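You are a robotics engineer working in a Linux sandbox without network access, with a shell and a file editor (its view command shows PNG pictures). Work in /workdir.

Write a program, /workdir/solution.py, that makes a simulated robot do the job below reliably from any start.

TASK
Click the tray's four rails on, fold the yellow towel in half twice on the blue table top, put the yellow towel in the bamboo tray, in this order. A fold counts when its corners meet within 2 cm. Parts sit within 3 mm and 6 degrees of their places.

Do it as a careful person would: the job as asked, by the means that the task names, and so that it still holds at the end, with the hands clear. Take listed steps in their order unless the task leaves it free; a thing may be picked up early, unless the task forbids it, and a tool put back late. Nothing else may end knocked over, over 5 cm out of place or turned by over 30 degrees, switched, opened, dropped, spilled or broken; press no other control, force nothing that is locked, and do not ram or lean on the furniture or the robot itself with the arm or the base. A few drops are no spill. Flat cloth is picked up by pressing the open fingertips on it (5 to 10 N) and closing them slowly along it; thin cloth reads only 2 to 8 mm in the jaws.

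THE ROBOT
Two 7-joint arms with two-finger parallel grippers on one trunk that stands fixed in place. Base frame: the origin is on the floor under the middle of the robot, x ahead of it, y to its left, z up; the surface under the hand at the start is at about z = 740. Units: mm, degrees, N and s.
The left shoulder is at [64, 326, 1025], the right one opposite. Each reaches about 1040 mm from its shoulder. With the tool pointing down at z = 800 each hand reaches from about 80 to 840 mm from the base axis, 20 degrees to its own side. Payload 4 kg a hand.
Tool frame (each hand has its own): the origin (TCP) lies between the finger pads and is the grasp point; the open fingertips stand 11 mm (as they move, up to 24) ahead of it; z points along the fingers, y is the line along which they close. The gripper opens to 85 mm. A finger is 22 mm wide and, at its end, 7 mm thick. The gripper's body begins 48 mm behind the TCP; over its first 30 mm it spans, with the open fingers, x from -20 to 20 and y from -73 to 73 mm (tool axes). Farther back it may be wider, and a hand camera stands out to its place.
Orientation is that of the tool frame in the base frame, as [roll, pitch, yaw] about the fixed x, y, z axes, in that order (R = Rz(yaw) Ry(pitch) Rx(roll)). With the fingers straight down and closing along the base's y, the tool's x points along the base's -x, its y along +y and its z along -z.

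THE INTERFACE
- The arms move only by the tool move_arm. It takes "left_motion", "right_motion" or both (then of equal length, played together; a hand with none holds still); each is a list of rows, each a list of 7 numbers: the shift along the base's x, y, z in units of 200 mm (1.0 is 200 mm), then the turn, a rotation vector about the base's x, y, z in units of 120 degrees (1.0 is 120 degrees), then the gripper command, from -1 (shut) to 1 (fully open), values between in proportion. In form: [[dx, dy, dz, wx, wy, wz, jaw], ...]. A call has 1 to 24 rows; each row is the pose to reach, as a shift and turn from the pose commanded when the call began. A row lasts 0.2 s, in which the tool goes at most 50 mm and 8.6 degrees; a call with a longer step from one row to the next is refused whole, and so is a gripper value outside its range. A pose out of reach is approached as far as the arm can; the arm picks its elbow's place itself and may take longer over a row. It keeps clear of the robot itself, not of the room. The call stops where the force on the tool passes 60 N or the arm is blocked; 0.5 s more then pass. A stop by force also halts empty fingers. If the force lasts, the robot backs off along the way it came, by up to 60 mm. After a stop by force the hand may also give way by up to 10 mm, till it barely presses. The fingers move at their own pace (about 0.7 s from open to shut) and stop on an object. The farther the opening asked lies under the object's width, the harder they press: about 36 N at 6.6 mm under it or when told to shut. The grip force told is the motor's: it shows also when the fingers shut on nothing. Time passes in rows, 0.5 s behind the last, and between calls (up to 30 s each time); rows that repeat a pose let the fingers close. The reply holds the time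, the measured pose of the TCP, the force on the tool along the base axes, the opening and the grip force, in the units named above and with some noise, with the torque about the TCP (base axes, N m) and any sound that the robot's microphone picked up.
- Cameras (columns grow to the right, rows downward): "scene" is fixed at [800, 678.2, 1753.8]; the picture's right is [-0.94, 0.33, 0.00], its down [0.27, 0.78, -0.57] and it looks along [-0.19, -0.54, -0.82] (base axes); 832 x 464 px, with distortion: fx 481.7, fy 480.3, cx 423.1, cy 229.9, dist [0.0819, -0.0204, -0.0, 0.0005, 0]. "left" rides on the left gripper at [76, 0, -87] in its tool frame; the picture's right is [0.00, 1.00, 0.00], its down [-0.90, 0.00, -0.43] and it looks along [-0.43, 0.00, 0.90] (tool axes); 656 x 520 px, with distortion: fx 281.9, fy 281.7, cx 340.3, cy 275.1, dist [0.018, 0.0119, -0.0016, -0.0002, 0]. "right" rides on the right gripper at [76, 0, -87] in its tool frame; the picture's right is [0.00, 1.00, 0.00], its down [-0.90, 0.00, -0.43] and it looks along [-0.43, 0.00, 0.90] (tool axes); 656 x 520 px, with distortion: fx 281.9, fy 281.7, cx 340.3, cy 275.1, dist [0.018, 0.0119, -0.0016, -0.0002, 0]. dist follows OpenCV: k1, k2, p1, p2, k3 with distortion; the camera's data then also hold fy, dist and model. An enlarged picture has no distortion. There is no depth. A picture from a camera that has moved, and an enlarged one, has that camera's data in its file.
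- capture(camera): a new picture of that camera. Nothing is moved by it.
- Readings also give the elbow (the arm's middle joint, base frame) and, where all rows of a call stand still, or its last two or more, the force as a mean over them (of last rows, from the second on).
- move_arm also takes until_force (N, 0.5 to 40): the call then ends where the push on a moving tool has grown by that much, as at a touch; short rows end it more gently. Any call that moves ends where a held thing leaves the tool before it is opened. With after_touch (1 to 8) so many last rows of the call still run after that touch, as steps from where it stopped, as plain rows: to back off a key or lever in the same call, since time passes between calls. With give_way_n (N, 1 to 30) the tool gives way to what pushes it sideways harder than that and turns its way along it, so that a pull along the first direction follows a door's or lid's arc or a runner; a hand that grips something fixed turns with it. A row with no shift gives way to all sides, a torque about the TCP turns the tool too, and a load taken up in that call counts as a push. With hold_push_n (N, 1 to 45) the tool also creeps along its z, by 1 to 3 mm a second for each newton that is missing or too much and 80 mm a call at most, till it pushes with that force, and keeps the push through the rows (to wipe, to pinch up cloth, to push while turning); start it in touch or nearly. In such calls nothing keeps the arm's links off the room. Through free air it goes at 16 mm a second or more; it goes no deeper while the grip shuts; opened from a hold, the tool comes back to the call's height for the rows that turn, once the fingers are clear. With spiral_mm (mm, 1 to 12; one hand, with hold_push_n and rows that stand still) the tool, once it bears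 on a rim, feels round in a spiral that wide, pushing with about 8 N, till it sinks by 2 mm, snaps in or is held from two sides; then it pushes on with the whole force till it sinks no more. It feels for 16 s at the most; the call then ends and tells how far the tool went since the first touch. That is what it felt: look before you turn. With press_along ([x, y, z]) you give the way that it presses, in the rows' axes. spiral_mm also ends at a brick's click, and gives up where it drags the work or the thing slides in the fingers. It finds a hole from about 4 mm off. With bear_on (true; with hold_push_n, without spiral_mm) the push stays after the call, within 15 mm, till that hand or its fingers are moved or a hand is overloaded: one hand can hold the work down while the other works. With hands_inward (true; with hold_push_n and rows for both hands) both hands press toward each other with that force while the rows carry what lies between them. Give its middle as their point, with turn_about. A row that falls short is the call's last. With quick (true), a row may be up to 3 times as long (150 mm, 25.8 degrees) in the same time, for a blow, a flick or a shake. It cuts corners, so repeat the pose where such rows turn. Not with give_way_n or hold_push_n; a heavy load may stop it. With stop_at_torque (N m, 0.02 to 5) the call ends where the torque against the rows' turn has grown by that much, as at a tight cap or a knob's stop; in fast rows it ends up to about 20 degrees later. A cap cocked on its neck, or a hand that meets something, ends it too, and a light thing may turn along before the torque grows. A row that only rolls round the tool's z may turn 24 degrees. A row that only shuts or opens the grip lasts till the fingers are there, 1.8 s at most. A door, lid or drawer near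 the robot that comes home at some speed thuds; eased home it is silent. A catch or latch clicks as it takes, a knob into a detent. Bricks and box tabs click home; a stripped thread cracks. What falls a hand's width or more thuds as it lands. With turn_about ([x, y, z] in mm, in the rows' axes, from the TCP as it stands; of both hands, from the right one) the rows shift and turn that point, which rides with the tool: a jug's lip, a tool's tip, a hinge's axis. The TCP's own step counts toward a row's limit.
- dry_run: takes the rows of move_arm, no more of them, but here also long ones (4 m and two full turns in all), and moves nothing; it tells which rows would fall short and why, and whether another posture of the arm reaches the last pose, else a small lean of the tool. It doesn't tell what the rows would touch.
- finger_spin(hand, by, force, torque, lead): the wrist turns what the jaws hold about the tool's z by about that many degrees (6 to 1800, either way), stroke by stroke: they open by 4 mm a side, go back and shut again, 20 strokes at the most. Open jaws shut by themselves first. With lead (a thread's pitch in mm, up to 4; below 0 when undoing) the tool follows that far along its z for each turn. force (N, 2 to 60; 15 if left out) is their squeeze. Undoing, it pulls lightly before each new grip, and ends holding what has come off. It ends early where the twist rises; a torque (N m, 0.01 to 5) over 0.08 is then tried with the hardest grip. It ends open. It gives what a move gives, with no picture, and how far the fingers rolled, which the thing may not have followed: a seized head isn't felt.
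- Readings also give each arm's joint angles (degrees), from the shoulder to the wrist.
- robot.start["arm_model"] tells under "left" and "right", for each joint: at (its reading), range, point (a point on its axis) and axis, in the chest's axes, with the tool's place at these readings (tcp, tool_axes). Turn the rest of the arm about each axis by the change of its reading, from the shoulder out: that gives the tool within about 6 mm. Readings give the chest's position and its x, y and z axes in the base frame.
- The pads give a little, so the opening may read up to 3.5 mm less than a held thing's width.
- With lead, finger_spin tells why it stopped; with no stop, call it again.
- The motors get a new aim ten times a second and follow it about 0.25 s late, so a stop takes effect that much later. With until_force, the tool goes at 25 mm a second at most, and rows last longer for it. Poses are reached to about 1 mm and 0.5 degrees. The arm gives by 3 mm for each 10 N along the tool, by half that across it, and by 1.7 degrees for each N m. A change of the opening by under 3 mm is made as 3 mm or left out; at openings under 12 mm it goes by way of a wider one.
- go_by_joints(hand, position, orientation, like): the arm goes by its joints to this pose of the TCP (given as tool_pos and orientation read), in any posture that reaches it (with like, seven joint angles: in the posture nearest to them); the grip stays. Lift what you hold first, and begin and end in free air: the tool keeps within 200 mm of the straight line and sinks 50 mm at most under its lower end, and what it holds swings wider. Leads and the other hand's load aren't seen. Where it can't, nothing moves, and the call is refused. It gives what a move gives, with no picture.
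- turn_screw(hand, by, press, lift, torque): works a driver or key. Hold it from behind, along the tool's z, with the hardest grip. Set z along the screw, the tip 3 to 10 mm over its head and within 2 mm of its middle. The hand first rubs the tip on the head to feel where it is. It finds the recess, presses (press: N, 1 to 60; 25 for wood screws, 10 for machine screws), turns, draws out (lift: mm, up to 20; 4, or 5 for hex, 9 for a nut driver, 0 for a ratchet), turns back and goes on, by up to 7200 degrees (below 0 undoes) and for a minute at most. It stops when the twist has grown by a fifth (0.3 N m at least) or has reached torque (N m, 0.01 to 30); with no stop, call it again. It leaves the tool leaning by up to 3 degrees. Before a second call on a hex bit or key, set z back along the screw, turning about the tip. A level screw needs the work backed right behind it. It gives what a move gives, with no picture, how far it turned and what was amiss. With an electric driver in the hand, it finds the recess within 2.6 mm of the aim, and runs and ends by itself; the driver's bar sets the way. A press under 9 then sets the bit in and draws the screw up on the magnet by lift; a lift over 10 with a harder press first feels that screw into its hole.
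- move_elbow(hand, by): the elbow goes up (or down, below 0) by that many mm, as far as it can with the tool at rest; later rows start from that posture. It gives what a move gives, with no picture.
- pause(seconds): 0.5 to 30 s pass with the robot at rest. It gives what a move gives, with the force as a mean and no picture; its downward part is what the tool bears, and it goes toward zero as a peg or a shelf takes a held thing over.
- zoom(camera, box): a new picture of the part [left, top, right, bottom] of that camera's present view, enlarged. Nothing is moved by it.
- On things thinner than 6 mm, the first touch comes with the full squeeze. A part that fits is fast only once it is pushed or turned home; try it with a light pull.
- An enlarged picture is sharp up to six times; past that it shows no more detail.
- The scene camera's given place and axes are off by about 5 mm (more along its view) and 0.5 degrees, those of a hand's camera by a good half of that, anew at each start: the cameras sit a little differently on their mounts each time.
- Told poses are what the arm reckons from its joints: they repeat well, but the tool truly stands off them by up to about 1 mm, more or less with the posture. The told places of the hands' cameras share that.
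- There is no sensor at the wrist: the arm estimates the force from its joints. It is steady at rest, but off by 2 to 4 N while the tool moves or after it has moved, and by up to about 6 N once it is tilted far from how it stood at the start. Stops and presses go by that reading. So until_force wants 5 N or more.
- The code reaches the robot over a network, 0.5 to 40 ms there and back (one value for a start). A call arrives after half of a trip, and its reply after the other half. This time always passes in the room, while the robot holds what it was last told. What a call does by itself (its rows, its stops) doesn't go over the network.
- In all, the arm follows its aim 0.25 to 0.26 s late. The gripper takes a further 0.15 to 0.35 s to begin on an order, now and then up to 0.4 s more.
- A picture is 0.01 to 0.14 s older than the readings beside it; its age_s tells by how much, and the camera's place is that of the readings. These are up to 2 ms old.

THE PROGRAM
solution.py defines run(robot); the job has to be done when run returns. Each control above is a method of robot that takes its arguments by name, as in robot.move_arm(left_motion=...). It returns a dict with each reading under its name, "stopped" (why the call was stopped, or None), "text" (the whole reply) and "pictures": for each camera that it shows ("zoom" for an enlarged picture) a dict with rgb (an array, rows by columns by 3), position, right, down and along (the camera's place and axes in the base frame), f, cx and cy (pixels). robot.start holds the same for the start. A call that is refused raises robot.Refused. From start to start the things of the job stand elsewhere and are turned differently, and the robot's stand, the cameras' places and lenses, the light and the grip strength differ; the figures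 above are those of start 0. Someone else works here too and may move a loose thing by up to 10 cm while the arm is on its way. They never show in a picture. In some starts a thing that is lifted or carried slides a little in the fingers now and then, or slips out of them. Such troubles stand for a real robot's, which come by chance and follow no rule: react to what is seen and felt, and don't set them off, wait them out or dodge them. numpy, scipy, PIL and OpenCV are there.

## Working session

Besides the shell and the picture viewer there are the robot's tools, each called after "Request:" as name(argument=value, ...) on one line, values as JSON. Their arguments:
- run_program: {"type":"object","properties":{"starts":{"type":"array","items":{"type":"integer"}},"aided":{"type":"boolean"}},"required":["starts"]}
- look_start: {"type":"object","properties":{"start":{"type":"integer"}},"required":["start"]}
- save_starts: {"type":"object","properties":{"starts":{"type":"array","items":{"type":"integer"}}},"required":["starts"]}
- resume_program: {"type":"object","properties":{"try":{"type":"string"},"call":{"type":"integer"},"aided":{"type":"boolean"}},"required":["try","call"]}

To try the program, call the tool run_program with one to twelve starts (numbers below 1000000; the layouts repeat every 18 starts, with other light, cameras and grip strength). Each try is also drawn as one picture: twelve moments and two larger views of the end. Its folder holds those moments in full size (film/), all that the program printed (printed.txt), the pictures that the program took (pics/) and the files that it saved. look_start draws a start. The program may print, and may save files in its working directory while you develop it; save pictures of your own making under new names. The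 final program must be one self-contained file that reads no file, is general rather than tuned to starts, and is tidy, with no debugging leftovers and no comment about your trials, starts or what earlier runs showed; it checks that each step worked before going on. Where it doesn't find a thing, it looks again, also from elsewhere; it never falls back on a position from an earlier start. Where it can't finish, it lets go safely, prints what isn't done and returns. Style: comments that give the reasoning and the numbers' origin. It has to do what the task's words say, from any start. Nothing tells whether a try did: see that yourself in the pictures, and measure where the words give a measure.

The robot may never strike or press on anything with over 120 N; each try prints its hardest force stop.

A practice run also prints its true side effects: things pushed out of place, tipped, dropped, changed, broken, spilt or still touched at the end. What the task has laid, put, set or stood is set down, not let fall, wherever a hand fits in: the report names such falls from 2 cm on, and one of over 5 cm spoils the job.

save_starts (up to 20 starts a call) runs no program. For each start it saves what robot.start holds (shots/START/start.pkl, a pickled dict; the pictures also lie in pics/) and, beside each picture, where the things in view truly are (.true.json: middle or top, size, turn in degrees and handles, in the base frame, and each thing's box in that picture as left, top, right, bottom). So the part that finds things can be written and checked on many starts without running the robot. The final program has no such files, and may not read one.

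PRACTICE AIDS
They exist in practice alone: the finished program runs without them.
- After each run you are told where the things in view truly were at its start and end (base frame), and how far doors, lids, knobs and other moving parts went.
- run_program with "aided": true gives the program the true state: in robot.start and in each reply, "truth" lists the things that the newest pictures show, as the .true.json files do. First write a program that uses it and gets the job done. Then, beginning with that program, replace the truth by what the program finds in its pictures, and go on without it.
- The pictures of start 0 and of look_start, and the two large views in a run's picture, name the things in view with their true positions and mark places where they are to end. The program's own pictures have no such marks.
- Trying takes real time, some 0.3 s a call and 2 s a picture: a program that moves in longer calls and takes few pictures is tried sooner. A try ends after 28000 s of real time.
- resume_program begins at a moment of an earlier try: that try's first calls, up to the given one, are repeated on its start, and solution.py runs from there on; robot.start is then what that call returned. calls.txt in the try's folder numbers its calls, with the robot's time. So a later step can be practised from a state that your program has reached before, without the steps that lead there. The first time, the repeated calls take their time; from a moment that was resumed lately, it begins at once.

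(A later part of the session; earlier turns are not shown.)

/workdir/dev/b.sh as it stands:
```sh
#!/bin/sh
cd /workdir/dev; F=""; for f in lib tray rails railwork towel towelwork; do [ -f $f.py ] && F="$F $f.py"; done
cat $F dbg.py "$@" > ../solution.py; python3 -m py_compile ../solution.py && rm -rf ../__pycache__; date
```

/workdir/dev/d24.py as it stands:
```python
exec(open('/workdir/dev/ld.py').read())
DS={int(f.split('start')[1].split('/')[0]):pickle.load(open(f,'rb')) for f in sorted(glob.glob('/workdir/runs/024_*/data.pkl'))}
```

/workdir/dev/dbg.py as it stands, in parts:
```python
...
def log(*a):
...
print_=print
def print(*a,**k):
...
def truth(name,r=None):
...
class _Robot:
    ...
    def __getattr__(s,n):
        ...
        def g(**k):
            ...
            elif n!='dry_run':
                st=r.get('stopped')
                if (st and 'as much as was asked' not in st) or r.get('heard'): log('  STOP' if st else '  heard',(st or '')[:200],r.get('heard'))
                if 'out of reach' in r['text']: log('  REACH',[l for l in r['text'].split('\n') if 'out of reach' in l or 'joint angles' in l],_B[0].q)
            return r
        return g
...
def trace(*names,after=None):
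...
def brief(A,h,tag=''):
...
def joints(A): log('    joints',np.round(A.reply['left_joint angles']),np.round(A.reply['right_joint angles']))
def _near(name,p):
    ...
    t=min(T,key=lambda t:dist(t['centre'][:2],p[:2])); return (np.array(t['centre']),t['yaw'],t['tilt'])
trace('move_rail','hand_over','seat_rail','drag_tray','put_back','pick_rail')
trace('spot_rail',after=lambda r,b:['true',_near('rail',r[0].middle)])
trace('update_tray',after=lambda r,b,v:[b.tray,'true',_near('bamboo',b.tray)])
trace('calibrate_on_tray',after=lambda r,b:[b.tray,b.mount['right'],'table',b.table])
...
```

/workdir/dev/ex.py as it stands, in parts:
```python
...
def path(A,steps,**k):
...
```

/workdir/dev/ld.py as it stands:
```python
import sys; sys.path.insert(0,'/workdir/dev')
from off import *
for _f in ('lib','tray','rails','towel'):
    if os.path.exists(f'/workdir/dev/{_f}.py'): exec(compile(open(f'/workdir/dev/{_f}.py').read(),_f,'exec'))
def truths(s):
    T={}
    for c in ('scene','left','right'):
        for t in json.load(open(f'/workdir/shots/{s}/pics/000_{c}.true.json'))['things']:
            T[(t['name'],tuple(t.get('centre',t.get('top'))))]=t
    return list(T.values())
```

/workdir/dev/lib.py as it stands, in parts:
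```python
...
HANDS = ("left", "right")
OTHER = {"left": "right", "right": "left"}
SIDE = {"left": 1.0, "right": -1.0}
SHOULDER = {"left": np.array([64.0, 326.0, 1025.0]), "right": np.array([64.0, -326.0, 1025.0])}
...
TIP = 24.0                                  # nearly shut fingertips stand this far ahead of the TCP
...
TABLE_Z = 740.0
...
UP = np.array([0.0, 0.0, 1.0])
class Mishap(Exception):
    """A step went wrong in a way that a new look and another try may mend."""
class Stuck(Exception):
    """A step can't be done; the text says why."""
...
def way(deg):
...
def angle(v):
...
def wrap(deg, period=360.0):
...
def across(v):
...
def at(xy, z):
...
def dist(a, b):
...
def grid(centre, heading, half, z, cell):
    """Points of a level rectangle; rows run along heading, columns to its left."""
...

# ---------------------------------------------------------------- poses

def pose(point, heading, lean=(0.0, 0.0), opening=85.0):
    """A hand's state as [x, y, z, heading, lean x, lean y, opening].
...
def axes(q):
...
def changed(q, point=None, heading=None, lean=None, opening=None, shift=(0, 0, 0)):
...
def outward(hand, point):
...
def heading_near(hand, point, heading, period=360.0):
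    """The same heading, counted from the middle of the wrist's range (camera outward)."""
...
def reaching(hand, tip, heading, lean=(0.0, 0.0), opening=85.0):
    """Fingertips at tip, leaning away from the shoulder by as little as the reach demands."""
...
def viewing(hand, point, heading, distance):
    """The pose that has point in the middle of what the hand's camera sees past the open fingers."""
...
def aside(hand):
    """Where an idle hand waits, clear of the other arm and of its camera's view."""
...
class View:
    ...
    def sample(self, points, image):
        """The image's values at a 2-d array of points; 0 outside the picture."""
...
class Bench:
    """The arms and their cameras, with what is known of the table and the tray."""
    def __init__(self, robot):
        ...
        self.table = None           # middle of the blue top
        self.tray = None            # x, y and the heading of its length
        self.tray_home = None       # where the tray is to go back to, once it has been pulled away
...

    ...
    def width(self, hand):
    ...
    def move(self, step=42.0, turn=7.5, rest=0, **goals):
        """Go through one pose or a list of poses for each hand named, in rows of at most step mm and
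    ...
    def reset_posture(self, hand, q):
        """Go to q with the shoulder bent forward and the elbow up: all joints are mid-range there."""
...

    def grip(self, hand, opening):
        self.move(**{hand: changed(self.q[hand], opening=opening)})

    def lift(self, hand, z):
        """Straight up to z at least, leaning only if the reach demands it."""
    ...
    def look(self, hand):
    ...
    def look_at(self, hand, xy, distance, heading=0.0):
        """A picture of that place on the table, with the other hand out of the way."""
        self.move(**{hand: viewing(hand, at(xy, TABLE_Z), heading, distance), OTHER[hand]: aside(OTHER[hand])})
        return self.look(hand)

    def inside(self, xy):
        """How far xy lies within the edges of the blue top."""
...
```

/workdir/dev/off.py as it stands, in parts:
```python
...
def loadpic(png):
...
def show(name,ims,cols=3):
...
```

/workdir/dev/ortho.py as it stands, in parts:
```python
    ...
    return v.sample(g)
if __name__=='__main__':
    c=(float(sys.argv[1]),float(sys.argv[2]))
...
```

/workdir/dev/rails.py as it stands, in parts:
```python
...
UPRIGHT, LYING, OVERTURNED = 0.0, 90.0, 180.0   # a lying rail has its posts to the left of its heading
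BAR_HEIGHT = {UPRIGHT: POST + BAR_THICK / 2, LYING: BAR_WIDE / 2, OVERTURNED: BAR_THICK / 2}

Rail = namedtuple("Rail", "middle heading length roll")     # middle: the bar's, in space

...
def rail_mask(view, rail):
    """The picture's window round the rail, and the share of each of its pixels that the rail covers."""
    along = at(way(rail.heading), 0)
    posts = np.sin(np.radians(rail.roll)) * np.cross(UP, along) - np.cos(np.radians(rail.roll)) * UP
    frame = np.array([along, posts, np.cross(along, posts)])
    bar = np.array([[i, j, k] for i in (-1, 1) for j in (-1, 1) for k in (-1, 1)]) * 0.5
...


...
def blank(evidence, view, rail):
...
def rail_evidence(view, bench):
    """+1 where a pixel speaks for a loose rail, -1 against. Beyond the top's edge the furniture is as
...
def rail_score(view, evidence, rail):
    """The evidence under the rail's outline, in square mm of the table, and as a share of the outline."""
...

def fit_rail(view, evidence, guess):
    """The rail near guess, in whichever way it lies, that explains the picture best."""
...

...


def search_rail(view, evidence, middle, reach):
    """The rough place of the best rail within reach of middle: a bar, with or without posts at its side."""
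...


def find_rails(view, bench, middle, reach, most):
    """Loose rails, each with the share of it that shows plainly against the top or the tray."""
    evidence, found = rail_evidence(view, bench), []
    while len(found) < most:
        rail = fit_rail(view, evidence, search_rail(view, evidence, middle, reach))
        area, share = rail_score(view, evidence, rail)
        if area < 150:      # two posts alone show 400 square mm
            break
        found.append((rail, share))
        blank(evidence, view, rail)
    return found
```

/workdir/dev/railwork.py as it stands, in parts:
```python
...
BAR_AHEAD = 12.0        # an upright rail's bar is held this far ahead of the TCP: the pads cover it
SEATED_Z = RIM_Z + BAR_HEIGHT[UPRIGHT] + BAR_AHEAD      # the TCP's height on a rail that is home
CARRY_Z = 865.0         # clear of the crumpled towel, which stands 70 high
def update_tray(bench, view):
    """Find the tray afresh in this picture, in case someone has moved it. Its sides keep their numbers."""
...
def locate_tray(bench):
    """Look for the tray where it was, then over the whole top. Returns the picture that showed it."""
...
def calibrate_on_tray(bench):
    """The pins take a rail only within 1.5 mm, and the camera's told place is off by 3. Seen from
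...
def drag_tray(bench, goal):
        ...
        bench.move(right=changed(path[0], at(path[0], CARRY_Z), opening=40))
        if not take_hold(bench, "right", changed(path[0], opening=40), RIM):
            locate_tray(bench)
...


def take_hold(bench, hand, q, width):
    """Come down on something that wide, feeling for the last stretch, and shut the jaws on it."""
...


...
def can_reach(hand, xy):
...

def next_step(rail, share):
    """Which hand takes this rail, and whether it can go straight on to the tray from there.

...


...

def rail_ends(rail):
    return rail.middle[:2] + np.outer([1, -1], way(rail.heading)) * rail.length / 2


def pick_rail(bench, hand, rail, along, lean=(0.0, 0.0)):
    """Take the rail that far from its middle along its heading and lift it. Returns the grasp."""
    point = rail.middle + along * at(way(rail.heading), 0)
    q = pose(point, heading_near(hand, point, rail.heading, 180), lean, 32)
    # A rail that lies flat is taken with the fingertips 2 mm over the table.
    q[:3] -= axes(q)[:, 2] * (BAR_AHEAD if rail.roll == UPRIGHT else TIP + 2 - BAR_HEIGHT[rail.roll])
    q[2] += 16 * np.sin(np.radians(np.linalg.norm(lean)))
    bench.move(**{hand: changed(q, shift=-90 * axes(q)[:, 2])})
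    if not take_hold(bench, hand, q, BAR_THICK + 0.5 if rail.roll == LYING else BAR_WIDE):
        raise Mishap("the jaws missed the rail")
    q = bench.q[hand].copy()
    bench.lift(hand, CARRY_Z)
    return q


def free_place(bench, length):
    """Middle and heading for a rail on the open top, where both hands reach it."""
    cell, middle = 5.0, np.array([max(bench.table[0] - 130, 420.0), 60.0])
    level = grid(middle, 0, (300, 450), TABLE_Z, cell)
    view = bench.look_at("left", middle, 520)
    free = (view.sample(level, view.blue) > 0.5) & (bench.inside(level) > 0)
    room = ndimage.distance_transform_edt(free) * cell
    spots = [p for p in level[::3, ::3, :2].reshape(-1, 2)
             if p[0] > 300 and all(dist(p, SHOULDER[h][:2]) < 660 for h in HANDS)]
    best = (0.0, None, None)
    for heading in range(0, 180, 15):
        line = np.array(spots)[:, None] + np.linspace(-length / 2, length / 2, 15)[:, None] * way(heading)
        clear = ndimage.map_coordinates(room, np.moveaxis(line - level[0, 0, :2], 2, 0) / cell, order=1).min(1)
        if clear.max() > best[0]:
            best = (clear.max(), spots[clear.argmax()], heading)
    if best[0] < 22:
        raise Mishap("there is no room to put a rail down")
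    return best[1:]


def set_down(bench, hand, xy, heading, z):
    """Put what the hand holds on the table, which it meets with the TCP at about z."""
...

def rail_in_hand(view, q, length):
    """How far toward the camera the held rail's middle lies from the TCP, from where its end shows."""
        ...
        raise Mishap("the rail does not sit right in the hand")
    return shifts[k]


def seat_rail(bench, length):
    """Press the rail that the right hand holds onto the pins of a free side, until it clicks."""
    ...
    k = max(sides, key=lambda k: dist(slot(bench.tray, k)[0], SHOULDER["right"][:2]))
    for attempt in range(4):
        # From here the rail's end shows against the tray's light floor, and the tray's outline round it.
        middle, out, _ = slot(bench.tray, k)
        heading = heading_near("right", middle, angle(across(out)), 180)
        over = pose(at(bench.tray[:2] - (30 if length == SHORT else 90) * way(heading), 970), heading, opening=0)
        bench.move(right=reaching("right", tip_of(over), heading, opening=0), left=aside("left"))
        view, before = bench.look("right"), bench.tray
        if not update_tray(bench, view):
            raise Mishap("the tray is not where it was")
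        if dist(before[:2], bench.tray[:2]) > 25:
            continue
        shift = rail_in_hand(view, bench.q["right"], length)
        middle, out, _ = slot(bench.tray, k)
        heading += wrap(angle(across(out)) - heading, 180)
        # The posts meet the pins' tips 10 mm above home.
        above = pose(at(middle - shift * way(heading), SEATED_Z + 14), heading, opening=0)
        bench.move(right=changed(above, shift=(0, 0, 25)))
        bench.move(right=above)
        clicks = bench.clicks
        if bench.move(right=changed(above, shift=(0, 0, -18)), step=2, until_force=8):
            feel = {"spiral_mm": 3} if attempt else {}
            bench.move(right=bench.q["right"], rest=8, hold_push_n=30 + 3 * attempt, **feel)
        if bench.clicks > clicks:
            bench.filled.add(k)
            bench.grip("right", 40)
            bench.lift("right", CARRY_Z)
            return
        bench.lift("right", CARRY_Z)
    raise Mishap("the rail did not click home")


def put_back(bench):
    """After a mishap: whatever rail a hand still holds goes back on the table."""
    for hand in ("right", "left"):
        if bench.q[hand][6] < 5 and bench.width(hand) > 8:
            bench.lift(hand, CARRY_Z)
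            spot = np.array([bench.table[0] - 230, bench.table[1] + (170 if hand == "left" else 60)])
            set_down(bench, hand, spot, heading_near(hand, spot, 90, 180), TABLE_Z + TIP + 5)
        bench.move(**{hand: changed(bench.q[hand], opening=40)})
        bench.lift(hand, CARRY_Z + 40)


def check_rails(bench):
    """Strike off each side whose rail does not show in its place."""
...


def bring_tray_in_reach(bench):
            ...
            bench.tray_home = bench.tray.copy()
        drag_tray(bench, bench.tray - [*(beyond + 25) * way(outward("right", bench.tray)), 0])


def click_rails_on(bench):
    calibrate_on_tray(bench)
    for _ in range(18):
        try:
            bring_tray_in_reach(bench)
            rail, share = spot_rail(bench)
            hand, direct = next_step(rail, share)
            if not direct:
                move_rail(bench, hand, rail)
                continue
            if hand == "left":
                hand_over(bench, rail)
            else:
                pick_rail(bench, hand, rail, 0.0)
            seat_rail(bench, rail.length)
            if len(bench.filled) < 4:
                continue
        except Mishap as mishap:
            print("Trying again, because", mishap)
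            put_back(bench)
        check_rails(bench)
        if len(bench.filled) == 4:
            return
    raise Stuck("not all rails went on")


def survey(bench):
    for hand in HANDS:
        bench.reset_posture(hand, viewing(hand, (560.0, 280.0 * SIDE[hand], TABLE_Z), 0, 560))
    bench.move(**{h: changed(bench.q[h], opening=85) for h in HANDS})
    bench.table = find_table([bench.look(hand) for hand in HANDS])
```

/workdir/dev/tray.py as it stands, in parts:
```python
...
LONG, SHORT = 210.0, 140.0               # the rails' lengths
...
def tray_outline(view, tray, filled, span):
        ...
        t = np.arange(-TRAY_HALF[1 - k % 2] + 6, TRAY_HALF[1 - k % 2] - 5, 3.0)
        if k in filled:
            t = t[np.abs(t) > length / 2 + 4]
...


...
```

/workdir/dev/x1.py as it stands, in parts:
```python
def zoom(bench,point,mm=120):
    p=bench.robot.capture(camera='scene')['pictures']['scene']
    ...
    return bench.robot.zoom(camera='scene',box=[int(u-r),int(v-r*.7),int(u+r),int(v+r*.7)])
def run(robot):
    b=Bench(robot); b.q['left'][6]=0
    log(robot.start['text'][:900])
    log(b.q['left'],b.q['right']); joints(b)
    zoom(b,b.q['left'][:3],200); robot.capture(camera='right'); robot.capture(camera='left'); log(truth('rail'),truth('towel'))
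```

```bash
cd /workdir && cut -c1-600 runs/026_start18/log.txt; ls runs/026_start18/pics; python3 dev/mont.py pics/m.png 3 560 runs/026_start18/pics/*zoom*.png $(ls runs/026_start18/pics/*right.png | tail -1) $(ls runs/026_start18/pics/*left.png | tail -1)
```

```text
[0 90s] time_s: 90.5
left_tool_pos: [518.0, 79.4, 877.4]
left_orientation: [135.0, -0.6, -0.2]
left_ft_force: [1.1, 2.0, 0.7]
left_mean force: [1.11, 2.0, 0.71]
left_wrist_torque: [0.11, -0.14, 0.07]
left_grip_width: 12.7
left_finger_force: 27.5
left_joint angles: [-18.5, 45.7, -35.1, 102.6, -35.4, 36.8, 22.7]
left_elbow: [341.2, 431.0, 1321.2]
right_tool_pos: [561.2, 57.3, 873.5]
right_orientation: [-134.8, -0.1, 0.1]
right_ft_force: [-2.6, -1.5, 2.3]
right_mean force: [-2.7, -1.37, 2.37]
right_wrist_torque: [-0.15, -0.17, 0.01]
right_grip_width: 0.0
right_finger_force: 19.0
right_joint angles: [15.3, 46.9, -5.1, 88.2, -59.6, 46.4, 25.4]
right_elbow: [357.9, -253.8, 1313.1]
right joints allow a turn about the tool's z of: [210.0, -240.0]
chest position: [0.1, 0.0, 1024.8]
chest axes: [[1.0, 0.0, 0.0], [0.0, 1.0, 0.0], [0.0, 0.0, 1.0]]
[0 90s] [518.   79.4 877.4  -0.4   0.3 -45.    0. ] [561.2  57.3 873.5   0.1  -0.   45.2  85. ]
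[0 90s]     joints [-18.  46. -35. 103. -35.  37.  23.] [ 15.  47.  -5.  88. -60.  46.  25.]
[2 90s] ({'name': 'long tray rail', 'centre': [459.0, 405.0, 747.0], 'size': [15.0, 210.0, 26.0], 'yaw': 127.0, 'tilt': 90, 'foot_top_z': [740.0, 755.0]} {'name': 'long tray rail', 'centre': [683.0, -324.0, 779.0], 'size': [15.0, 210.0, 26.0], 'yaw': 133.0, 'tilt': 0, 'foot_top_z': [766.0, 792.0]} {'name': 'short tray rail', 'centre': [704.0, 421.0, 747.0], 'size': [140.0, 15.0, 26.0], 'yaw': 152.0, 'tilt': 90, 'foot_top_z': [740.0, 755.0]} {'name': 'short tray rail', 'centre': [531.0, 44.0, 833.0], 'size': [140.0, 15.0, 26.0], 'yaw': -47.0, 'tilt': 45, 'foot_top_z': [780.0, 886.0]}) ({'name':
065_scene.json
065_scene.png
066_zoom.json
066_zoom.png
067_right.json
067_right.png
068_left.json
068_left.png
```

View /workdir/pics/m.png

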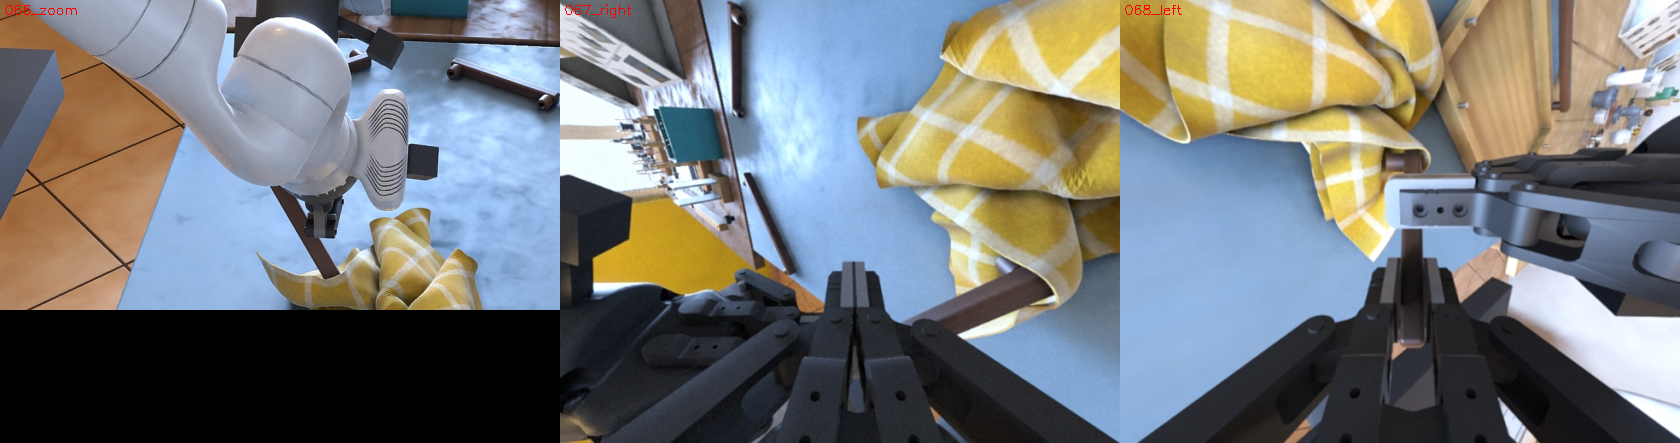

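```bash
cd /workdir && python3 - <<'E'
s=open('dev/x1.py').read()
z=s[:s.index('def run')]
open('dev/dbg.py','a').write(z)
open('dev/x1.py','w').write('''
def run(robot):
    b=Bench(robot); b.q['right'][6]=0; b.q['right'][3]=wrap(b.q['right'][3]); b.q['left'][3]=0
    log(b.q['left'],b.q['right']); joints(b); brief(b,'right')
    robot.capture(camera='right'); log(_near('rail',b.q['right']),_near('bamboo',b.q['right']))
    b.move(left=viewing('left',(664,-230,790),-60,300)); robot.capture(camera='left'); robot.zoom(camera='left',box=[200,80,480,300])
    for N in (10,20,30,40):
        b.move(right=b.q['right'],rest=8,hold_push_n=N); brief(b,'right'); log(b.reply['right_wrist_torque'])
    robot.zoom(camera='left',box=[200,80,480,300]); robot.capture(camera='right'); log(_near('rail',b.q['right']),_near('bamboo',b.q['right']))
''')
E
dev/b.sh x1.py
```

```text
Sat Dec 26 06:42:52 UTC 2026
```

Request:
resume_program(try="025_start34", call=91, aided=true)

```text
start 34: the program crashed; ended at 172 s after 2 calls; force stops 0; side effects: linen rail1 is still touched; picture: runs/027_start34/film.png
truly, at the start (base frame, mm): bamboo tray middle [559.0, -289.0, 758.0], turned -170.0 degrees; long tray rail middle [568.0, 462.0, 747.0], turned 51.0 degrees; long tray rail middle [594.0, 332.0, 747.0], turned -82.0 degrees; short tray rail middle [625.0, 254.0, 747.0], turned -175.0 degrees; short tray rail middle [521.0, 112.0, 747.0], turned -116.0 degrees; yellow towel middle [729.0, -12.0, 759.0], its own corners [[663.0, 98.0, 741.0], [650.0, -60.0, 741.0], [835.0, -84.0, 744.0], [811.0, 103.0, 741.0]], 25% lying open; bamboo tray top [559.0, -289.0, 748.0], turned 10.0 degrees; cutlery divider middle [525.0, 560.0, 795.0], turned -90.0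 degrees; cutlery divider middle [561.0, 560.0, 795.0], turned -90.0 degrees; drain bung middle [463.0, 560.0, 751.0], turned -90.0 degrees; divider packing middle [543.0, 560.0, 752.0], turned -90.0 degrees
truly, at the end (base frame, mm): bamboo tray middle [560.0, -290.0, 758.0], turned -169.0 degrees; long tray rail middle [568.0, 462.0, 747.0], turned 51.0 degrees; long tray rail middle [665.0, -270.0, 780.0], turned 11.0 degrees; short tray rail middle [533.0, -149.0, 779.0], turned 11.0 degrees; short tray rail middle [586.0, -430.0, 779.0], turned 11.0 degrees; yellow towel middle [729.0, -12.0, 759.0], its own corners [[663.0, 98.0, 741.0], [650.0, -60.0, 741.0], [835.0, -84.0, 744.0], [811.0, 103.0, 741.0]], 25% lying open; bamboo tray top [560.0, -290.0, 748.0], turned 11.0 degrees
Traceback (most recent call last):
  File "solution.py", line 980, in run
    b.move(left=viewing('left',(664,-230,790),-60,300)); robot.capture(camera='left'); robot.zoom(camera='left',box=[200,80,480,300])
    ~~~~~~^^^^^^^^^^^^^^^^^^^^^^^^^^^^^^^^^^^^^^^^^^^^^
  File "solution.py", line 307, in move
    raise Mishap("a pose was out of reach")
<run_path>.Mishap: a pose was out of reach
```

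```bash
cd /workdir && cat > dev/t_inhand.py <<'E'
exec(open('/workdir/dev/ld.py').read())
import re
def cases():
  for d in sorted(glob.glob('/workdir/runs/025_*')):
    caps=[int(l.split()[0]) for l in open(d+'/calls.txt') if 'capture' in l]
    pics=[p for p in sorted(glob.glob(d+'/pics/*.png')) if not os.path.basename(p).startswith('000')]
    L=open(d+'/log.txt').read().split('\n'); mount=None; inseat=False; filled=set()
    for l in L:
        num=lambda s:np.array([float(x) for x in re.findall(r'-?\d+\.?\d*',s)])
        if '< calibrate' in l: mount=num(l.split('] [')[1].split(']')[0])
        if '> seat_rail' in l: inseat=True
        if 'PRINT' in l or 'spot_rail' in l: inseat=False
        if 'update_tray' in l and inseat:
            n=int(l[1:].split()[0]); tray=num(l.split('[')[2].split(']')[0])
            if n in caps: yield d,n,pics[caps.index(n)],mount,tray,'True' in l
if __name__=='__main__':
    ims=[]
    for d,n,p,mount,tray,ok in cases():
        if not ok: print(d,n,p,tray); ims.append(loadpic(p)['rgb'])
    show('m',[cv2.resize(i,None,fx=.6,fy=.6) for i in ims[:8]],4)
E
python3 dev/t_inhand.py
```

```text
/workdir/runs/025_start20 94 /workdir/runs/025_start20/pics/117_right.png [ 627.1 -399.4   59.2]
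/workdir/runs/025_start20 272 /workdir/runs/025_start20/pics/313_right.png [ 627.3 -399.3   59.2]
/workdir/runs/025_start20 319 /workdir/runs/025_start20/pics/363_right.png [ 627.3 -399.3   59.2]
/workdir/runs/025_start20 366 /workdir/runs/025_start20/pics/413_right.png [ 627.6 -399.4   59.2]
/workdir/runs/025_start20 413 /workdir/runs/025_start20/pics/462_right.png [ 627.6 -399.8   59.2]
/workdir/runs/025_start20 460 /workdir/runs/025_start20/pics/511_right.png [ 627.3 -399.2   59.2]
/workdir/runs/025_start24 124 /workdir/runs/025_start24/pics/151_right.png [ 625.5 -293.8   61.8]
/workdir/runs/025_start24 185 /workdir/runs/025_start24/pics/218_right.png [ 625.8 -293.7   61.8]
/workdir/runs/025_start24 208 /workdir/runs/025_start24/pics/243_right.png [ 625.7 -293.9   61.8]
/workdir/runs/025_start24 231 /workdir/runs/025_start24/pics/268_right.png [ 625.8 -294.4   61.8]
/workdir/runs/025_start24 254 /workdir/runs/025_start24/pics/292_right.png [ 625.6 -294.    61.9]
/workdir/runs/025_start24 277 /workdir/runs/025_start24/pics/317_right.png [ 625.8 -293.9   61.8]
/workdir/runs/025_start24 300 /workdir/runs/025_start24/pics/341_right.png [ 625.8 -294.    61.8]
/workdir/runs/025_start24 323 /workdir/runs/025_start24/pics/366_right.png [ 625.6 -293.8   61.8]
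/workdir/runs/025_start24 346 /workdir/runs/025_start24/pics/390_right.png [ 625.8 -294.4   61.8]
/workdir/runs/025_start28 276 /workdir/runs/025_start28/pics/315_right.png [ 399.3 -471.4 -789.1]
/workdir/runs/025_start28 306 /workdir/runs/025_start28/pics/347_right.png [ 399.1 -471.5 -429.2]
/workdir/runs/025_start28 420 /workdir/runs/025_start28/pics/467_right.png [ 398.5 -471.5 -609.1]
/workdir/runs/025_start31 89 /workdir/runs/025_start31/pics/110_right.png [ 532.9 -330.2  151.1]
```

View /workdir/pics/m.png

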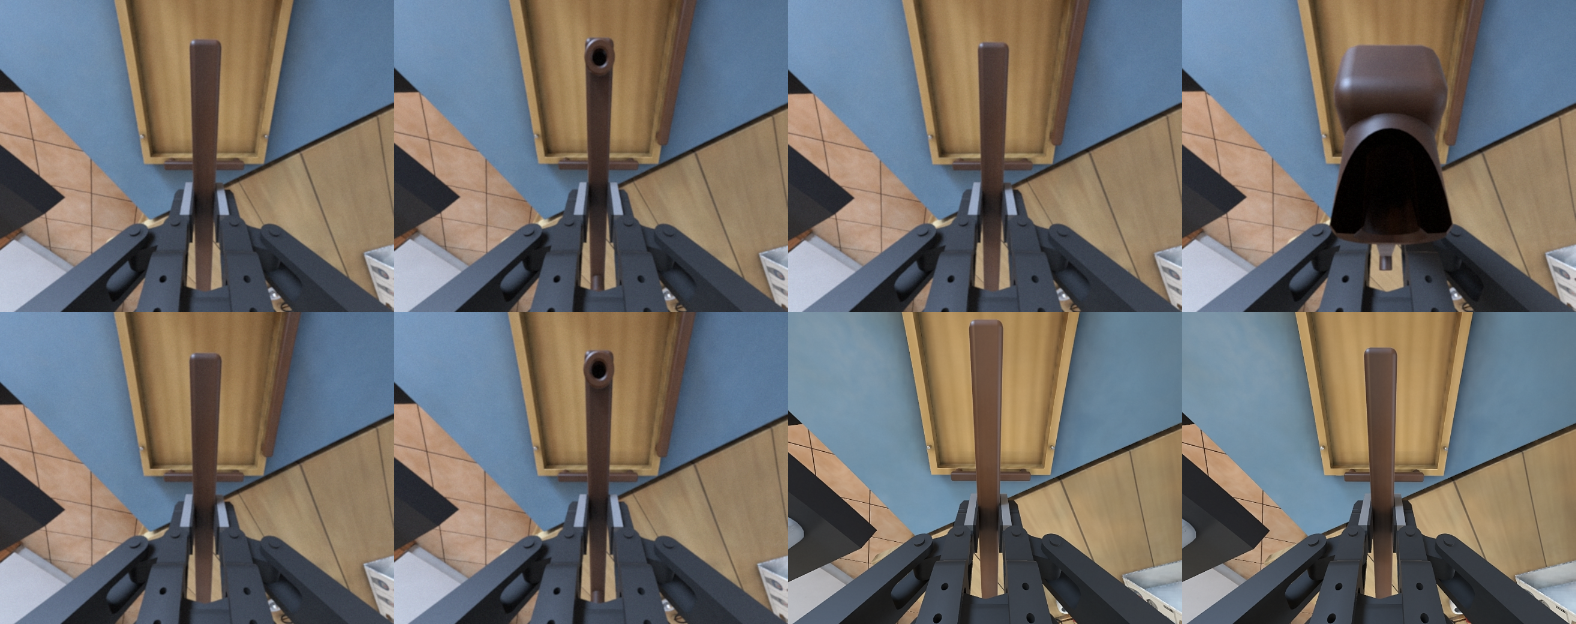

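```bash
cd /workdir && python3 - <<'E'
import re
def sub(f,a,b,c=1):
    s=open(f).read(); assert a in s,(f,a); open(f,'w').write(s.replace(a,b) if c==0 else s.replace(a,b,c))
def cut(f,a,b,new):
    s=open(f).read(); i=s.index(a); j=s.index(b,i) if b else len(s); open(f,'w').write(s[:i]+new+s[j:])
L='dev/lib.py'
sub(L,'''    def grip(self, hand, opening):''','''    def go_empty(self, **goals):
        """Move empty hands high over the table. Near the shoulder the arm's first and third joints
        drift apart, until the elbow sinks or a joint meets its stop: that is set right here."""
        for hand, q in goals.items():
            joints = self.reply[hand + "_joint angles"]
            if abs(joints[2]) > 60 or joints[3] < 0:
                self.lift(hand, 950)
                self.reset_posture(hand, pose((520.0, 300.0 * SIDE[hand], 1000.0), 0.0))
        self.move(**goals)

    def grip(self, hand, opening):''')
sub(L,'''self.move(**{hand: viewing(hand, at(xy, TABLE_Z), heading, distance), OTHER[hand]: aside(OTHER[hand])})
        return self.look(hand)
''','''self.go_empty(**{OTHER[hand]: aside(OTHER[hand]), hand: viewing(hand, at(xy, TABLE_Z), heading, distance)})
        return self.look(hand)

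    def look_over(self):
        """Two pictures, the left hand's and the right hand's, that together show all within reach."""
        self.go_empty(**{h: viewing(h, at(self.table + [-70, 240 * SIDE[h]], TABLE_Z), 0, 530) for h in HANDS})
        self.overview = [self.look(hand) for hand in HANDS]
        return self.overview
''')
sub(L,'''        self.tray = None  ''','''        self.overview = []
        self.tray = None  ''')
sub('dev/tray.py','if k in filled:','if k in filled and outside < 0:')
R='dev/rails.py'
sub(R,'''Rail = namedtuple("Rail", "middle heading length roll")     # middle: the bar's, in space''','''Rail = namedtuple("Rail", "middle heading length roll pitch", defaults=[0.0])     # middle: the bar's, in space


def axis_of(rail):
    level, rise = way(rail.pitch)
    return at(level * way(rail.heading), rise)


def foot_of(rail):
    return rail.middle[2] - BAR_HEIGHT[rail.roll]''')
sub(R,'''    along = at(way(rail.heading), 0)
    posts = np.sin(np.radians(rail.roll)) * np.cross(UP, along) - np.cos(np.radians(rail.roll)) * UP
''','''    along, left = axis_of(rail), at(across(way(rail.heading)), 0)
    posts = way(rail.roll) @ [np.cross(left, along), left]
''')
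cut(R,'def fit_rail','def search_rail','''def fit_rail(sights, guess, highest=TABLE_Z):
    """The rail near guess, in whichever way it lies, that best explains the pictures (each with its
    evidence; the first is the one from above). Its underside lies no higher than highest."""
    def merit(rail):
        masks = [rail_mask(view, rail) for view, _ in sights]
        return sum((evidence[window] * cover).sum() for (_, evidence), (window, cover) in zip(sights, masks))

    def neighbours(rail, step):
        for s in (step, -step):
            yield from (rail._replace(middle=rail.middle + s * at(way(rail.heading + a), 0)) for a in (0, 90))
            yield rail._replace(heading=rail.heading + 0.6 * s)
            # The camera's own height is only known to 5 mm.
            if len(sights) > 1 and TABLE_Z - 5 < foot_of(rail) + s < highest + 5:
                yield rail._replace(middle=rail.middle + s * UP)
            if highest > TABLE_Z:
                yield rail._replace(pitch=rail.pitch + s)

    fits, ray = [], guess.middle - sights[0][0].place
    for roll, turn in ((UPRIGHT, 0), (LYING, 0), (LYING, 180), (OVERTURNED, 0)):
        heights = np.arange(TABLE_Z, highest + 1, 6.0) + BAR_HEIGHT[roll]
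        rail = max((Rail(guess.middle + ray * (z - guess.middle[2]) / ray[2], guess.heading + turn, length, roll)
                    for z in heights for length in {guess.length, SHORT}), key=merit)
        best = merit(rail)
        for step in (6.0, 3.0, 1.5, 0.7):
            for _ in range(8):
                score, better = max(((merit(r), r) for r in neighbours(rail, step)), key=lambda fit: fit[0])
                if score <= best:
                    break
                best, rail = score, better
        fits.append((best, rail))
    return max(fits, key=lambda fit: fit[0])[1]


''')
cut(R,'def find_rails',None,'''def find_rails(view, bench, middle, reach, most):
    """Loose rails, each with the share of it that shows plainly against the top or the tray."""
    evidence, found = rail_evidence(view, bench), []
    while len(found) < most:
        rail = fit_rail([(view, evidence)], search_rail(view, evidence, middle, reach))
        area, share = rail_score(view, evidence, rail)
        if area < 150:      # two posts alone show 400 square mm
            break
        found.append((rail, share))
        blank(evidence, view, rail)
    return found
''')
W='dev/railwork.py'
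sub(W,'changed(path[0], opening=40), RIM)','changed(path[0], opening=40))')
cut(W,'def take_hold','# ------','''def take_hold(bench, hand, q):
    """Come down on a rail or the tray's rim, feeling for the last stretch, and shut the jaws on it."""
    bench.move(**{hand: changed(q, shift=-30 * axes(q)[:, 2])})
    # The fingertips may meet the tray's floor or the table a little early, but nothing higher.
    if not bench.move(**{hand: q}, step=5, until_force=12) or bench.q[hand][2] < q[2] + 11:
        bench.grip(hand, 0)
        if holds_bar(bench, hand):
            return True
        bench.grip(hand, q[6])
    bench.lift(hand, CARRY_Z)
    return False


def holds_bar(bench, hand):
    return bench.q[hand][6] < 5 and 10 < bench.width(hand) < 22     # 13 to 15, or 19 over its edges


''')
cut(W,'def next_step','def rail_in_hand','''def rail_ends(rail):
    return rail.middle[:2] + np.outer([1, -1], way(rail.heading)) * rail.length / 2


def hand_for(rail):
    """Only the right hand reaches the tray, and it needs the rail upright; the left can turn one over to it."""
    return "right" if rail.roll == UPRIGHT else "left"


def measure_rail(bench, hand, rough):
    """Look at a rail from the side and from above. That tells how it lies and, after a fall, how high."""
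    heading = heading_near(hand, rough.middle, rough.heading, 180)
    side = across(way(heading))
    side *= np.sign(side @ ([480, 100 * SIDE[hand]] - rough.middle[:2]))
    views = [bench.look_at(hand, rough.middle[:2] + s * side, 320, heading) for s in (180, 0)][::-1]
    close = find_rails(views[0], bench, rough.middle[:2], 60, 1)
    if not close:
        return None
    rail = close[0][0]
    round_it = grid(rail.middle, rail.heading, (rail.length / 2 + 15, 32), TABLE_Z, 8.0)[:, [0, -1]]
    alone = ((views[0].sample(round_it, views[0].red) < 0.15) | (bench.inside(round_it) < 12)).mean() > 0.95
    rail = fit_rail([(v, rail_evidence(v, bench)) for v in views], rail, TABLE_Z if alone else TABLE_Z + 70)
    if foot_of(rail) < TABLE_Z + 6:
        rail = rail._replace(middle=at(rail.middle, TABLE_Z + BAR_HEIGHT[rail.roll]), pitch=0.0)
    return rail


def loose_rails(bench):
    """Rough places of loose rails: those in the overview, then those that show from elsewhere."""
    def ranked(views):
        found = [f for v in views for f in find_rails(v, bench, v.place[:2] - [60, 0], 450, 4 - len(bench.filled))]
        # One that fell on the tray is in the way. Lying ones come next: they leave room to move the others.
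        found.sort(key=lambda f: (f[1] < 0.3, dist(f[0].middle[:2], bench.tray[:2]) > 190,
                                  f[0].roll != LYING, f[0].middle[1]))
        return [rail for rail, _ in found]

    yield from ranked(bench.overview)
    for hand, shift in (("left", (90, 200)), ("right", (90, -200)), ("left", (-170, 50)), ("right", (-120, -380))):
        yield from ranked([bench.look_at(hand, bench.table + shift, 480)])


def spot_rail(bench):
    """A loose rail and the hand that is to take it, which has measured it."""
    for rough in loose_rails(bench):
        hand = hand_for(rough)
        if not can_reach(hand, rough.middle):
            hand = min(HANDS, key=lambda h: dist(rough.middle, SHOULDER[h]))
        rail = measure_rail(bench, hand, rough)
        if rail and hand_for(rail) != hand and can_reach(OTHER[hand], rail.middle):
            hand = OTHER[hand]
            rail = measure_rail(bench, hand, rail)
        if rail:
            return hand, rail
    raise Mishap("no loose rail was found")


def pick_rail(bench, hand, rail, along, lean=(0.0, 0.0)):
    """Take the rail that far from its middle along its heading and lift it. Returns the grasp."""
    point = rail.middle + along * axis_of(rail)
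    lean = lean + np.clip(rail.pitch, -25, 25) * way(rail.heading)
    q = reaching(hand, point, heading_near(hand, point, rail.heading, 180), lean, 34)
    # A rail that lies flat is taken with the fingertips 2 mm over the table.
    q[:3] = point - axes(q)[:, 2] * (BAR_AHEAD if rail.roll == UPRIGHT else TIP + 2 - BAR_HEIGHT[rail.roll])
    bench.move(**{hand: changed(q, shift=-90 * axes(q)[:, 2])})
    if not take_hold(bench, hand, q):
        raise Mishap("the jaws missed the rail")
    q = bench.q[hand].copy()
    bench.lift(hand, CARRY_Z)
    return q


def free_place(bench, hand):
    """Middle and heading for a rail on the open top, where both hands reach it."""
    cell = 5.0
    level = grid((520, 0), 0, (300, 450), TABLE_Z, cell)
    votes = sum(v.sample(level, 2.0 * v.blue - v.seen) for v in bench.overview)
    room = ndimage.distance_transform_edt((votes > 0) & (bench.inside(level) > 20)) * cell
    spots = np.array([p for p in level[::3, ::3, :2].reshape(-1, 2)
                      if p[0] > 330 and all(dist(p, SHOULDER[h][:2]) < 670 for h in HANDS)])
    places = []
    for heading in range(0, 180, 15):
        line = spots[:, None] + np.linspace(-LONG / 2, LONG / 2, 15)[:, None] * way(heading)
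        clear = ndimage.map_coordinates(room, np.moveaxis(line - level[0, 0, :2], 2, 0) / cell, order=1).min(1)
        # 55 mm all round is room enough; beyond that the shorter way is better.
        merit = np.minimum(clear, 55) - 0.01 * np.linalg.norm(spots - bench.q[hand][:2], axis=1)
        places.append((merit.max(), heading, spots[merit.argmax()]))
    _, heading, spot = max(places)
    return spot, heading_near(hand, spot, heading, 180)


def set_down(bench, hand, along=0.0):
    """Put the held rail, whose middle lies that far toward the camera, on a free part of the top."""
    spot, heading = free_place(bench, hand)
    q = pose(at(spot - along * way(heading), CARRY_Z), heading, opening=0)
    bench.lift(hand, CARRY_Z)
    bench.move(**{hand: q})
    bench.move(**{hand: changed(q, at(q, 800))})
    bench.move(**{hand: changed(q, at(q, 752))}, step=5, until_force=6)
    bench.grip(hand, 36)
    bench.lift(hand, CARRY_Z)


def move_rail(bench, hand, rail):
    """Move a rail into the open: from the top's edge, from on top of something, or toward the other hand."""
    ends = rail_ends(rail)
    inner = 1.0 if bench.inside(ends[0]) > bench.inside(ends[1]) else -1.0
    along = inner * (rail.length / 2 - 60) if bench.inside(ends).min() < 12 else 0.0
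    point, side = rail.middle[:2] + along * way(rail.heading), across(way(rail.heading))
    # Things stand 6 cm beyond the edge, and the knuckles are as wide: the hand leans away from them.
    side *= np.sign(bench.inside(point - side) - bench.inside(point + side))
    grasp = pick_rail(bench, hand, rail, along, 15 * side * (bench.inside(point) < 30))
    set_down(bench, hand, -along * way(rail.heading) @ way(grasp[3]))


def hand_over(bench, rail):
    """The left hand takes the rail and passes it to the right one. Each leans 45 degrees toward the
    other, so the rail comes a quarter turn nearer to upright."""
    grasp = pick_rail(bench, "left", rail, -30.0)      # between the middle and a short rail's post
    place = np.array([max(bench.table[0] - 120, 480.0), bench.table[1] + 30, CARRY_Z + 15])
    turned = abs(wrap(grasp[3] - rail.heading)) > 90
    giver = pose(place, -180.0 * turned, (0, -45), 0)
    giver[:3] += [-30, 0, 0] - axes(giver)[:, 2] * (grasp[2] - rail.middle[2])
    taker = pose(place, 0, (0, 45), 40)
    taker[:3] += [12, 0, 0] - axes(taker)[:, 2] * BAR_AHEAD
    ready = changed(taker, shift=-90 * axes(taker)[:, 2])
    bench.move(left=giver, right=ready)
    bench.move(right=taker, step=25)
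    bench.grip("right", 0)
    if not holds_bar(bench, "right"):
        bench.grip("right", 40)
        bench.move(right=ready)
        raise Mishap("the right hand missed the rail")
    bench.grip("left", 40)
    bench.move(left=changed(bench.q["left"], shift=-90 * axes(giver)[:, 2]))


''')
sub(W,'    return shifts[k]\n','    return shifts[k] + 1.2      # its rounded end makes it look that much shorter\n')
cut(W,'    for attempt in range(4):','def check_rails','''    for attempt in range(4):
        # From here the rail's end shows against the tray's light floor, and the tray's outline round it.
        middle, out, _ = slot(bench.tray, k)
        heading = heading_near("right", middle, angle(across(out)), 180)
        over = pose(at(bench.tray[:2] - 30 * way(heading), 1005), heading, opening=0)
        bench.move(right=over, left=aside("left"))
        view, before = bench.look("right"), bench.tray
        if not update_tray(bench, view):
            raise Mishap("the tray is not where it was")
        if dist(before[:2], bench.tray[:2]) > 25:
            continue
        shift = rail_in_hand(view, bench.q["right"], length)
        middle, out, _ = slot(bench.tray, k)
        heading += wrap(angle(across(out)) - heading, 180)
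        # The posts meet the pins' tips 10 mm above home.
        home = pose(at(middle - shift * way(heading), SEATED_Z), heading, opening=0)
        bench.move(right=[changed(home, shift=(0, 0, z)) for z in (60, 28)])
        clicks = bench.clicks
        if bench.move(right=changed(home, shift=(0, 0, -12)), step=3, until_force=8):
            feel = {"spiral_mm": 3} if attempt else {}
            bench.move(right=bench.q["right"], rest=8, hold_push_n=30 + 3 * attempt, **feel)
        if bench.clicks > clicks:
            bench.filled.add(k)
            bench.grip("right", 40)
            bench.lift("right", CARRY_Z)
            return
        bench.lift("right", CARRY_Z)
    raise Mishap("the rail did not click home")


def empty_hands(bench):
    """After a mishap, a rail that a hand still holds goes back on the table."""
    for hand in sorted(HANDS, key=lambda h: holds_bar(bench, h)):
        if holds_bar(bench, hand):
            bench.move(**{OTHER[hand]: aside(OTHER[hand])})
            set_down(bench, hand)
        elif bench.q[hand][6] < 5 or bench.q[hand][2] < CARRY_Z - 5:
            bench.grip(hand, 40)
            bench.lift(hand, CARRY_Z + 40)


''')
cut(W,'def click_rails_on','def survey','''def click_rails_on(bench):
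    calibrate_on_tray(bench)
    for _ in range(30):
        try:
            empty_hands(bench)
            if len(bench.filled) == 4:
                check_rails(bench)
            if len(bench.filled) == 4:
                return
            if not update_tray(bench, bench.look_over()[1]):
                locate_tray(bench)
            if bring_tray_in_reach(bench):
                continue
            hand, rail = spot_rail(bench)
            if hand != hand_for(rail) or foot_of(rail) > TABLE_Z + 1 or bench.inside(rail_ends(rail)).min() < 12:
                move_rail(bench, hand, rail)
                continue
            if hand == "left":
                hand_over(bench, rail)
            else:
                pick_rail(bench, hand, rail, 0.0)
            if rail.roll != OVERTURNED:
                seat_rail(bench, rail.length)
        except Mishap as mishap:
            print("Trying again, because", mishap)
    raise Stuck("not all rails went on")


''')
sub(W,'''way(outward("right", bench.tray)), 0])
''','''way(outward("right", bench.tray)), 0])
    return beyond > 0
''')
sub(W,'''    for hand in HANDS:
        bench.reset_posture(hand, viewing(hand, (560.0, 280.0 * SIDE[hand], TABLE_Z), 0, 560))
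''','''    for hand in HANDS:
        bench.reset_posture(hand, viewing(hand, (560.0, 280.0 * SIDE[hand], TABLE_Z), 0, 560))
''')
D='dev/dbg.py'
cut(D,"trace('move_rail'","def zoom","""trace('move_rail','hand_over','seat_rail','drag_tray','set_down')
trace('measure_rail',after=lambda r,b,h,g:[h,'true',r and _near('rail',r.middle)])
trace('calibrate_on_tray',after=lambda r,b:[b.tray,b.mount['right'],'table',b.table])
trace('rail_in_hand',after=lambda r,v,q,l:['true',(lambda t:t and ((t[0][:2]-q[:2])@way(q[3]),(t[0][:2]-q[:2])@across(way(q[3])),q[2]-t[0][2],t[2]))(_near('rail',q)),'tray',_B[0].tray,_near('bamboo',q)])
trace('check_rails',after=lambda r,b:[b.filled])
_J=open('joints.txt','w')
""")
sub(D,"                st=r.get('stopped')\n","""                st=r.get('stopped')
                print_(_N[0],n,round(r['time_s']),*[np.round(r[h+k]).astype(int).tolist() for h in HANDS for k in('_tool_pos','_joint angles','_elbow')],file=_J,flush=True)
                if n=='go_by_joints' and _N[0]>2: log('  reset',k['hand'])
""")
sub(D,"(st or '')[:200]","(st or '').replace('; the commanded pose is now the measured one','')[:200]")
E
cat > dev/m1.py <<'E'
def run(robot):
    bench = Bench(robot)
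    try:
        survey(bench)
        click_rails_on(bench)
        log('RAILS DONE', [(t['centre'],t['tilt']) for t in truth('rail')])
        _pickle.dump({k:v for k,v in vars(bench).items() if k not in('robot','reply','overview')},open('state.pkl','wb'))
        bench.look_at('left',bench.table+[-40,40],450)
    except Exception as e:
        log('FAILED',_tb.format_exc())
E
dev/b.sh m1.py; cat > dev/t_inhand2.py <<'E'
exec(open('/workdir/dev/d24.py').read())
import time
for s,d in list(DS.items())[:1]: print(d.keys() if isinstance(d,dict) else type(d))
E
python3 dev/t_inhand2.py; cat dev/t_rails.py
```

```text
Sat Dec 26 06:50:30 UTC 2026
dict_keys(['survey_left', 'survey_right', 'rail_0', 'rail_1', 'rail_2', 'rail_3', 'tray_top', 'tray_0', 'tray_1', 'tray_2'])
exec(open('/workdir/dev/d24.py').read())
import time
class B: filled=set(); tray=None
for s,D in DS.items():
    Z=np.zeros(6); V={h:View(D['survey_'+h]['pic'],Z,85) for h in HANDS}
    tb=[t for k in D for t in D[k]['truth'] if 'blue' in t['name']][0]; c=B.table=find_table(V.values())
    R=[D[k]['t'] for k in D if k.startswith('rail')]
    def cmp(r):
        t=min(R,key=lambda t:dist(t['centre'][:2],r.middle[:2])); a=t['yaw']+(-90 if 'long' in t['name'] else 0)
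        m=r.middle[:2]+(7*across(way(r.heading)) if r.roll==90 else 0)
        return f"[{t['name'][0]}{t['tilt']}:{r.length:.0f}/{r.roll:.0f} {(m-t['centre'][:2]).round()} {wrap(r.heading-a,360 if r.roll==90 else 180):.0f}"
    t0=time.time(); F=find_rails(V['left'],B,c+[0,200],450,5)
    print(s,c-tb['top'][:2],*[cmp(r)+f' {sh:.2f}]' for r,sh in F],round(time.time()-t0,1))
    print('  R',*[cmp(r)+f' {sh:.2f}]' for r,sh in find_rails(V['right'],B,c+[0,-200],450,5)])
    o=[]
    for k in D:
        if k.startswith('rail'):
            v=View(D[k]['pic'],Z,85,V['left'].tint); r,sh=find_rails(v,B,np.array(D[k]['t']['centre'][:2]),25,1)[0]; o.append(cmp(r)+f' {sh:.2f}]')
    print('   ',*o)
```

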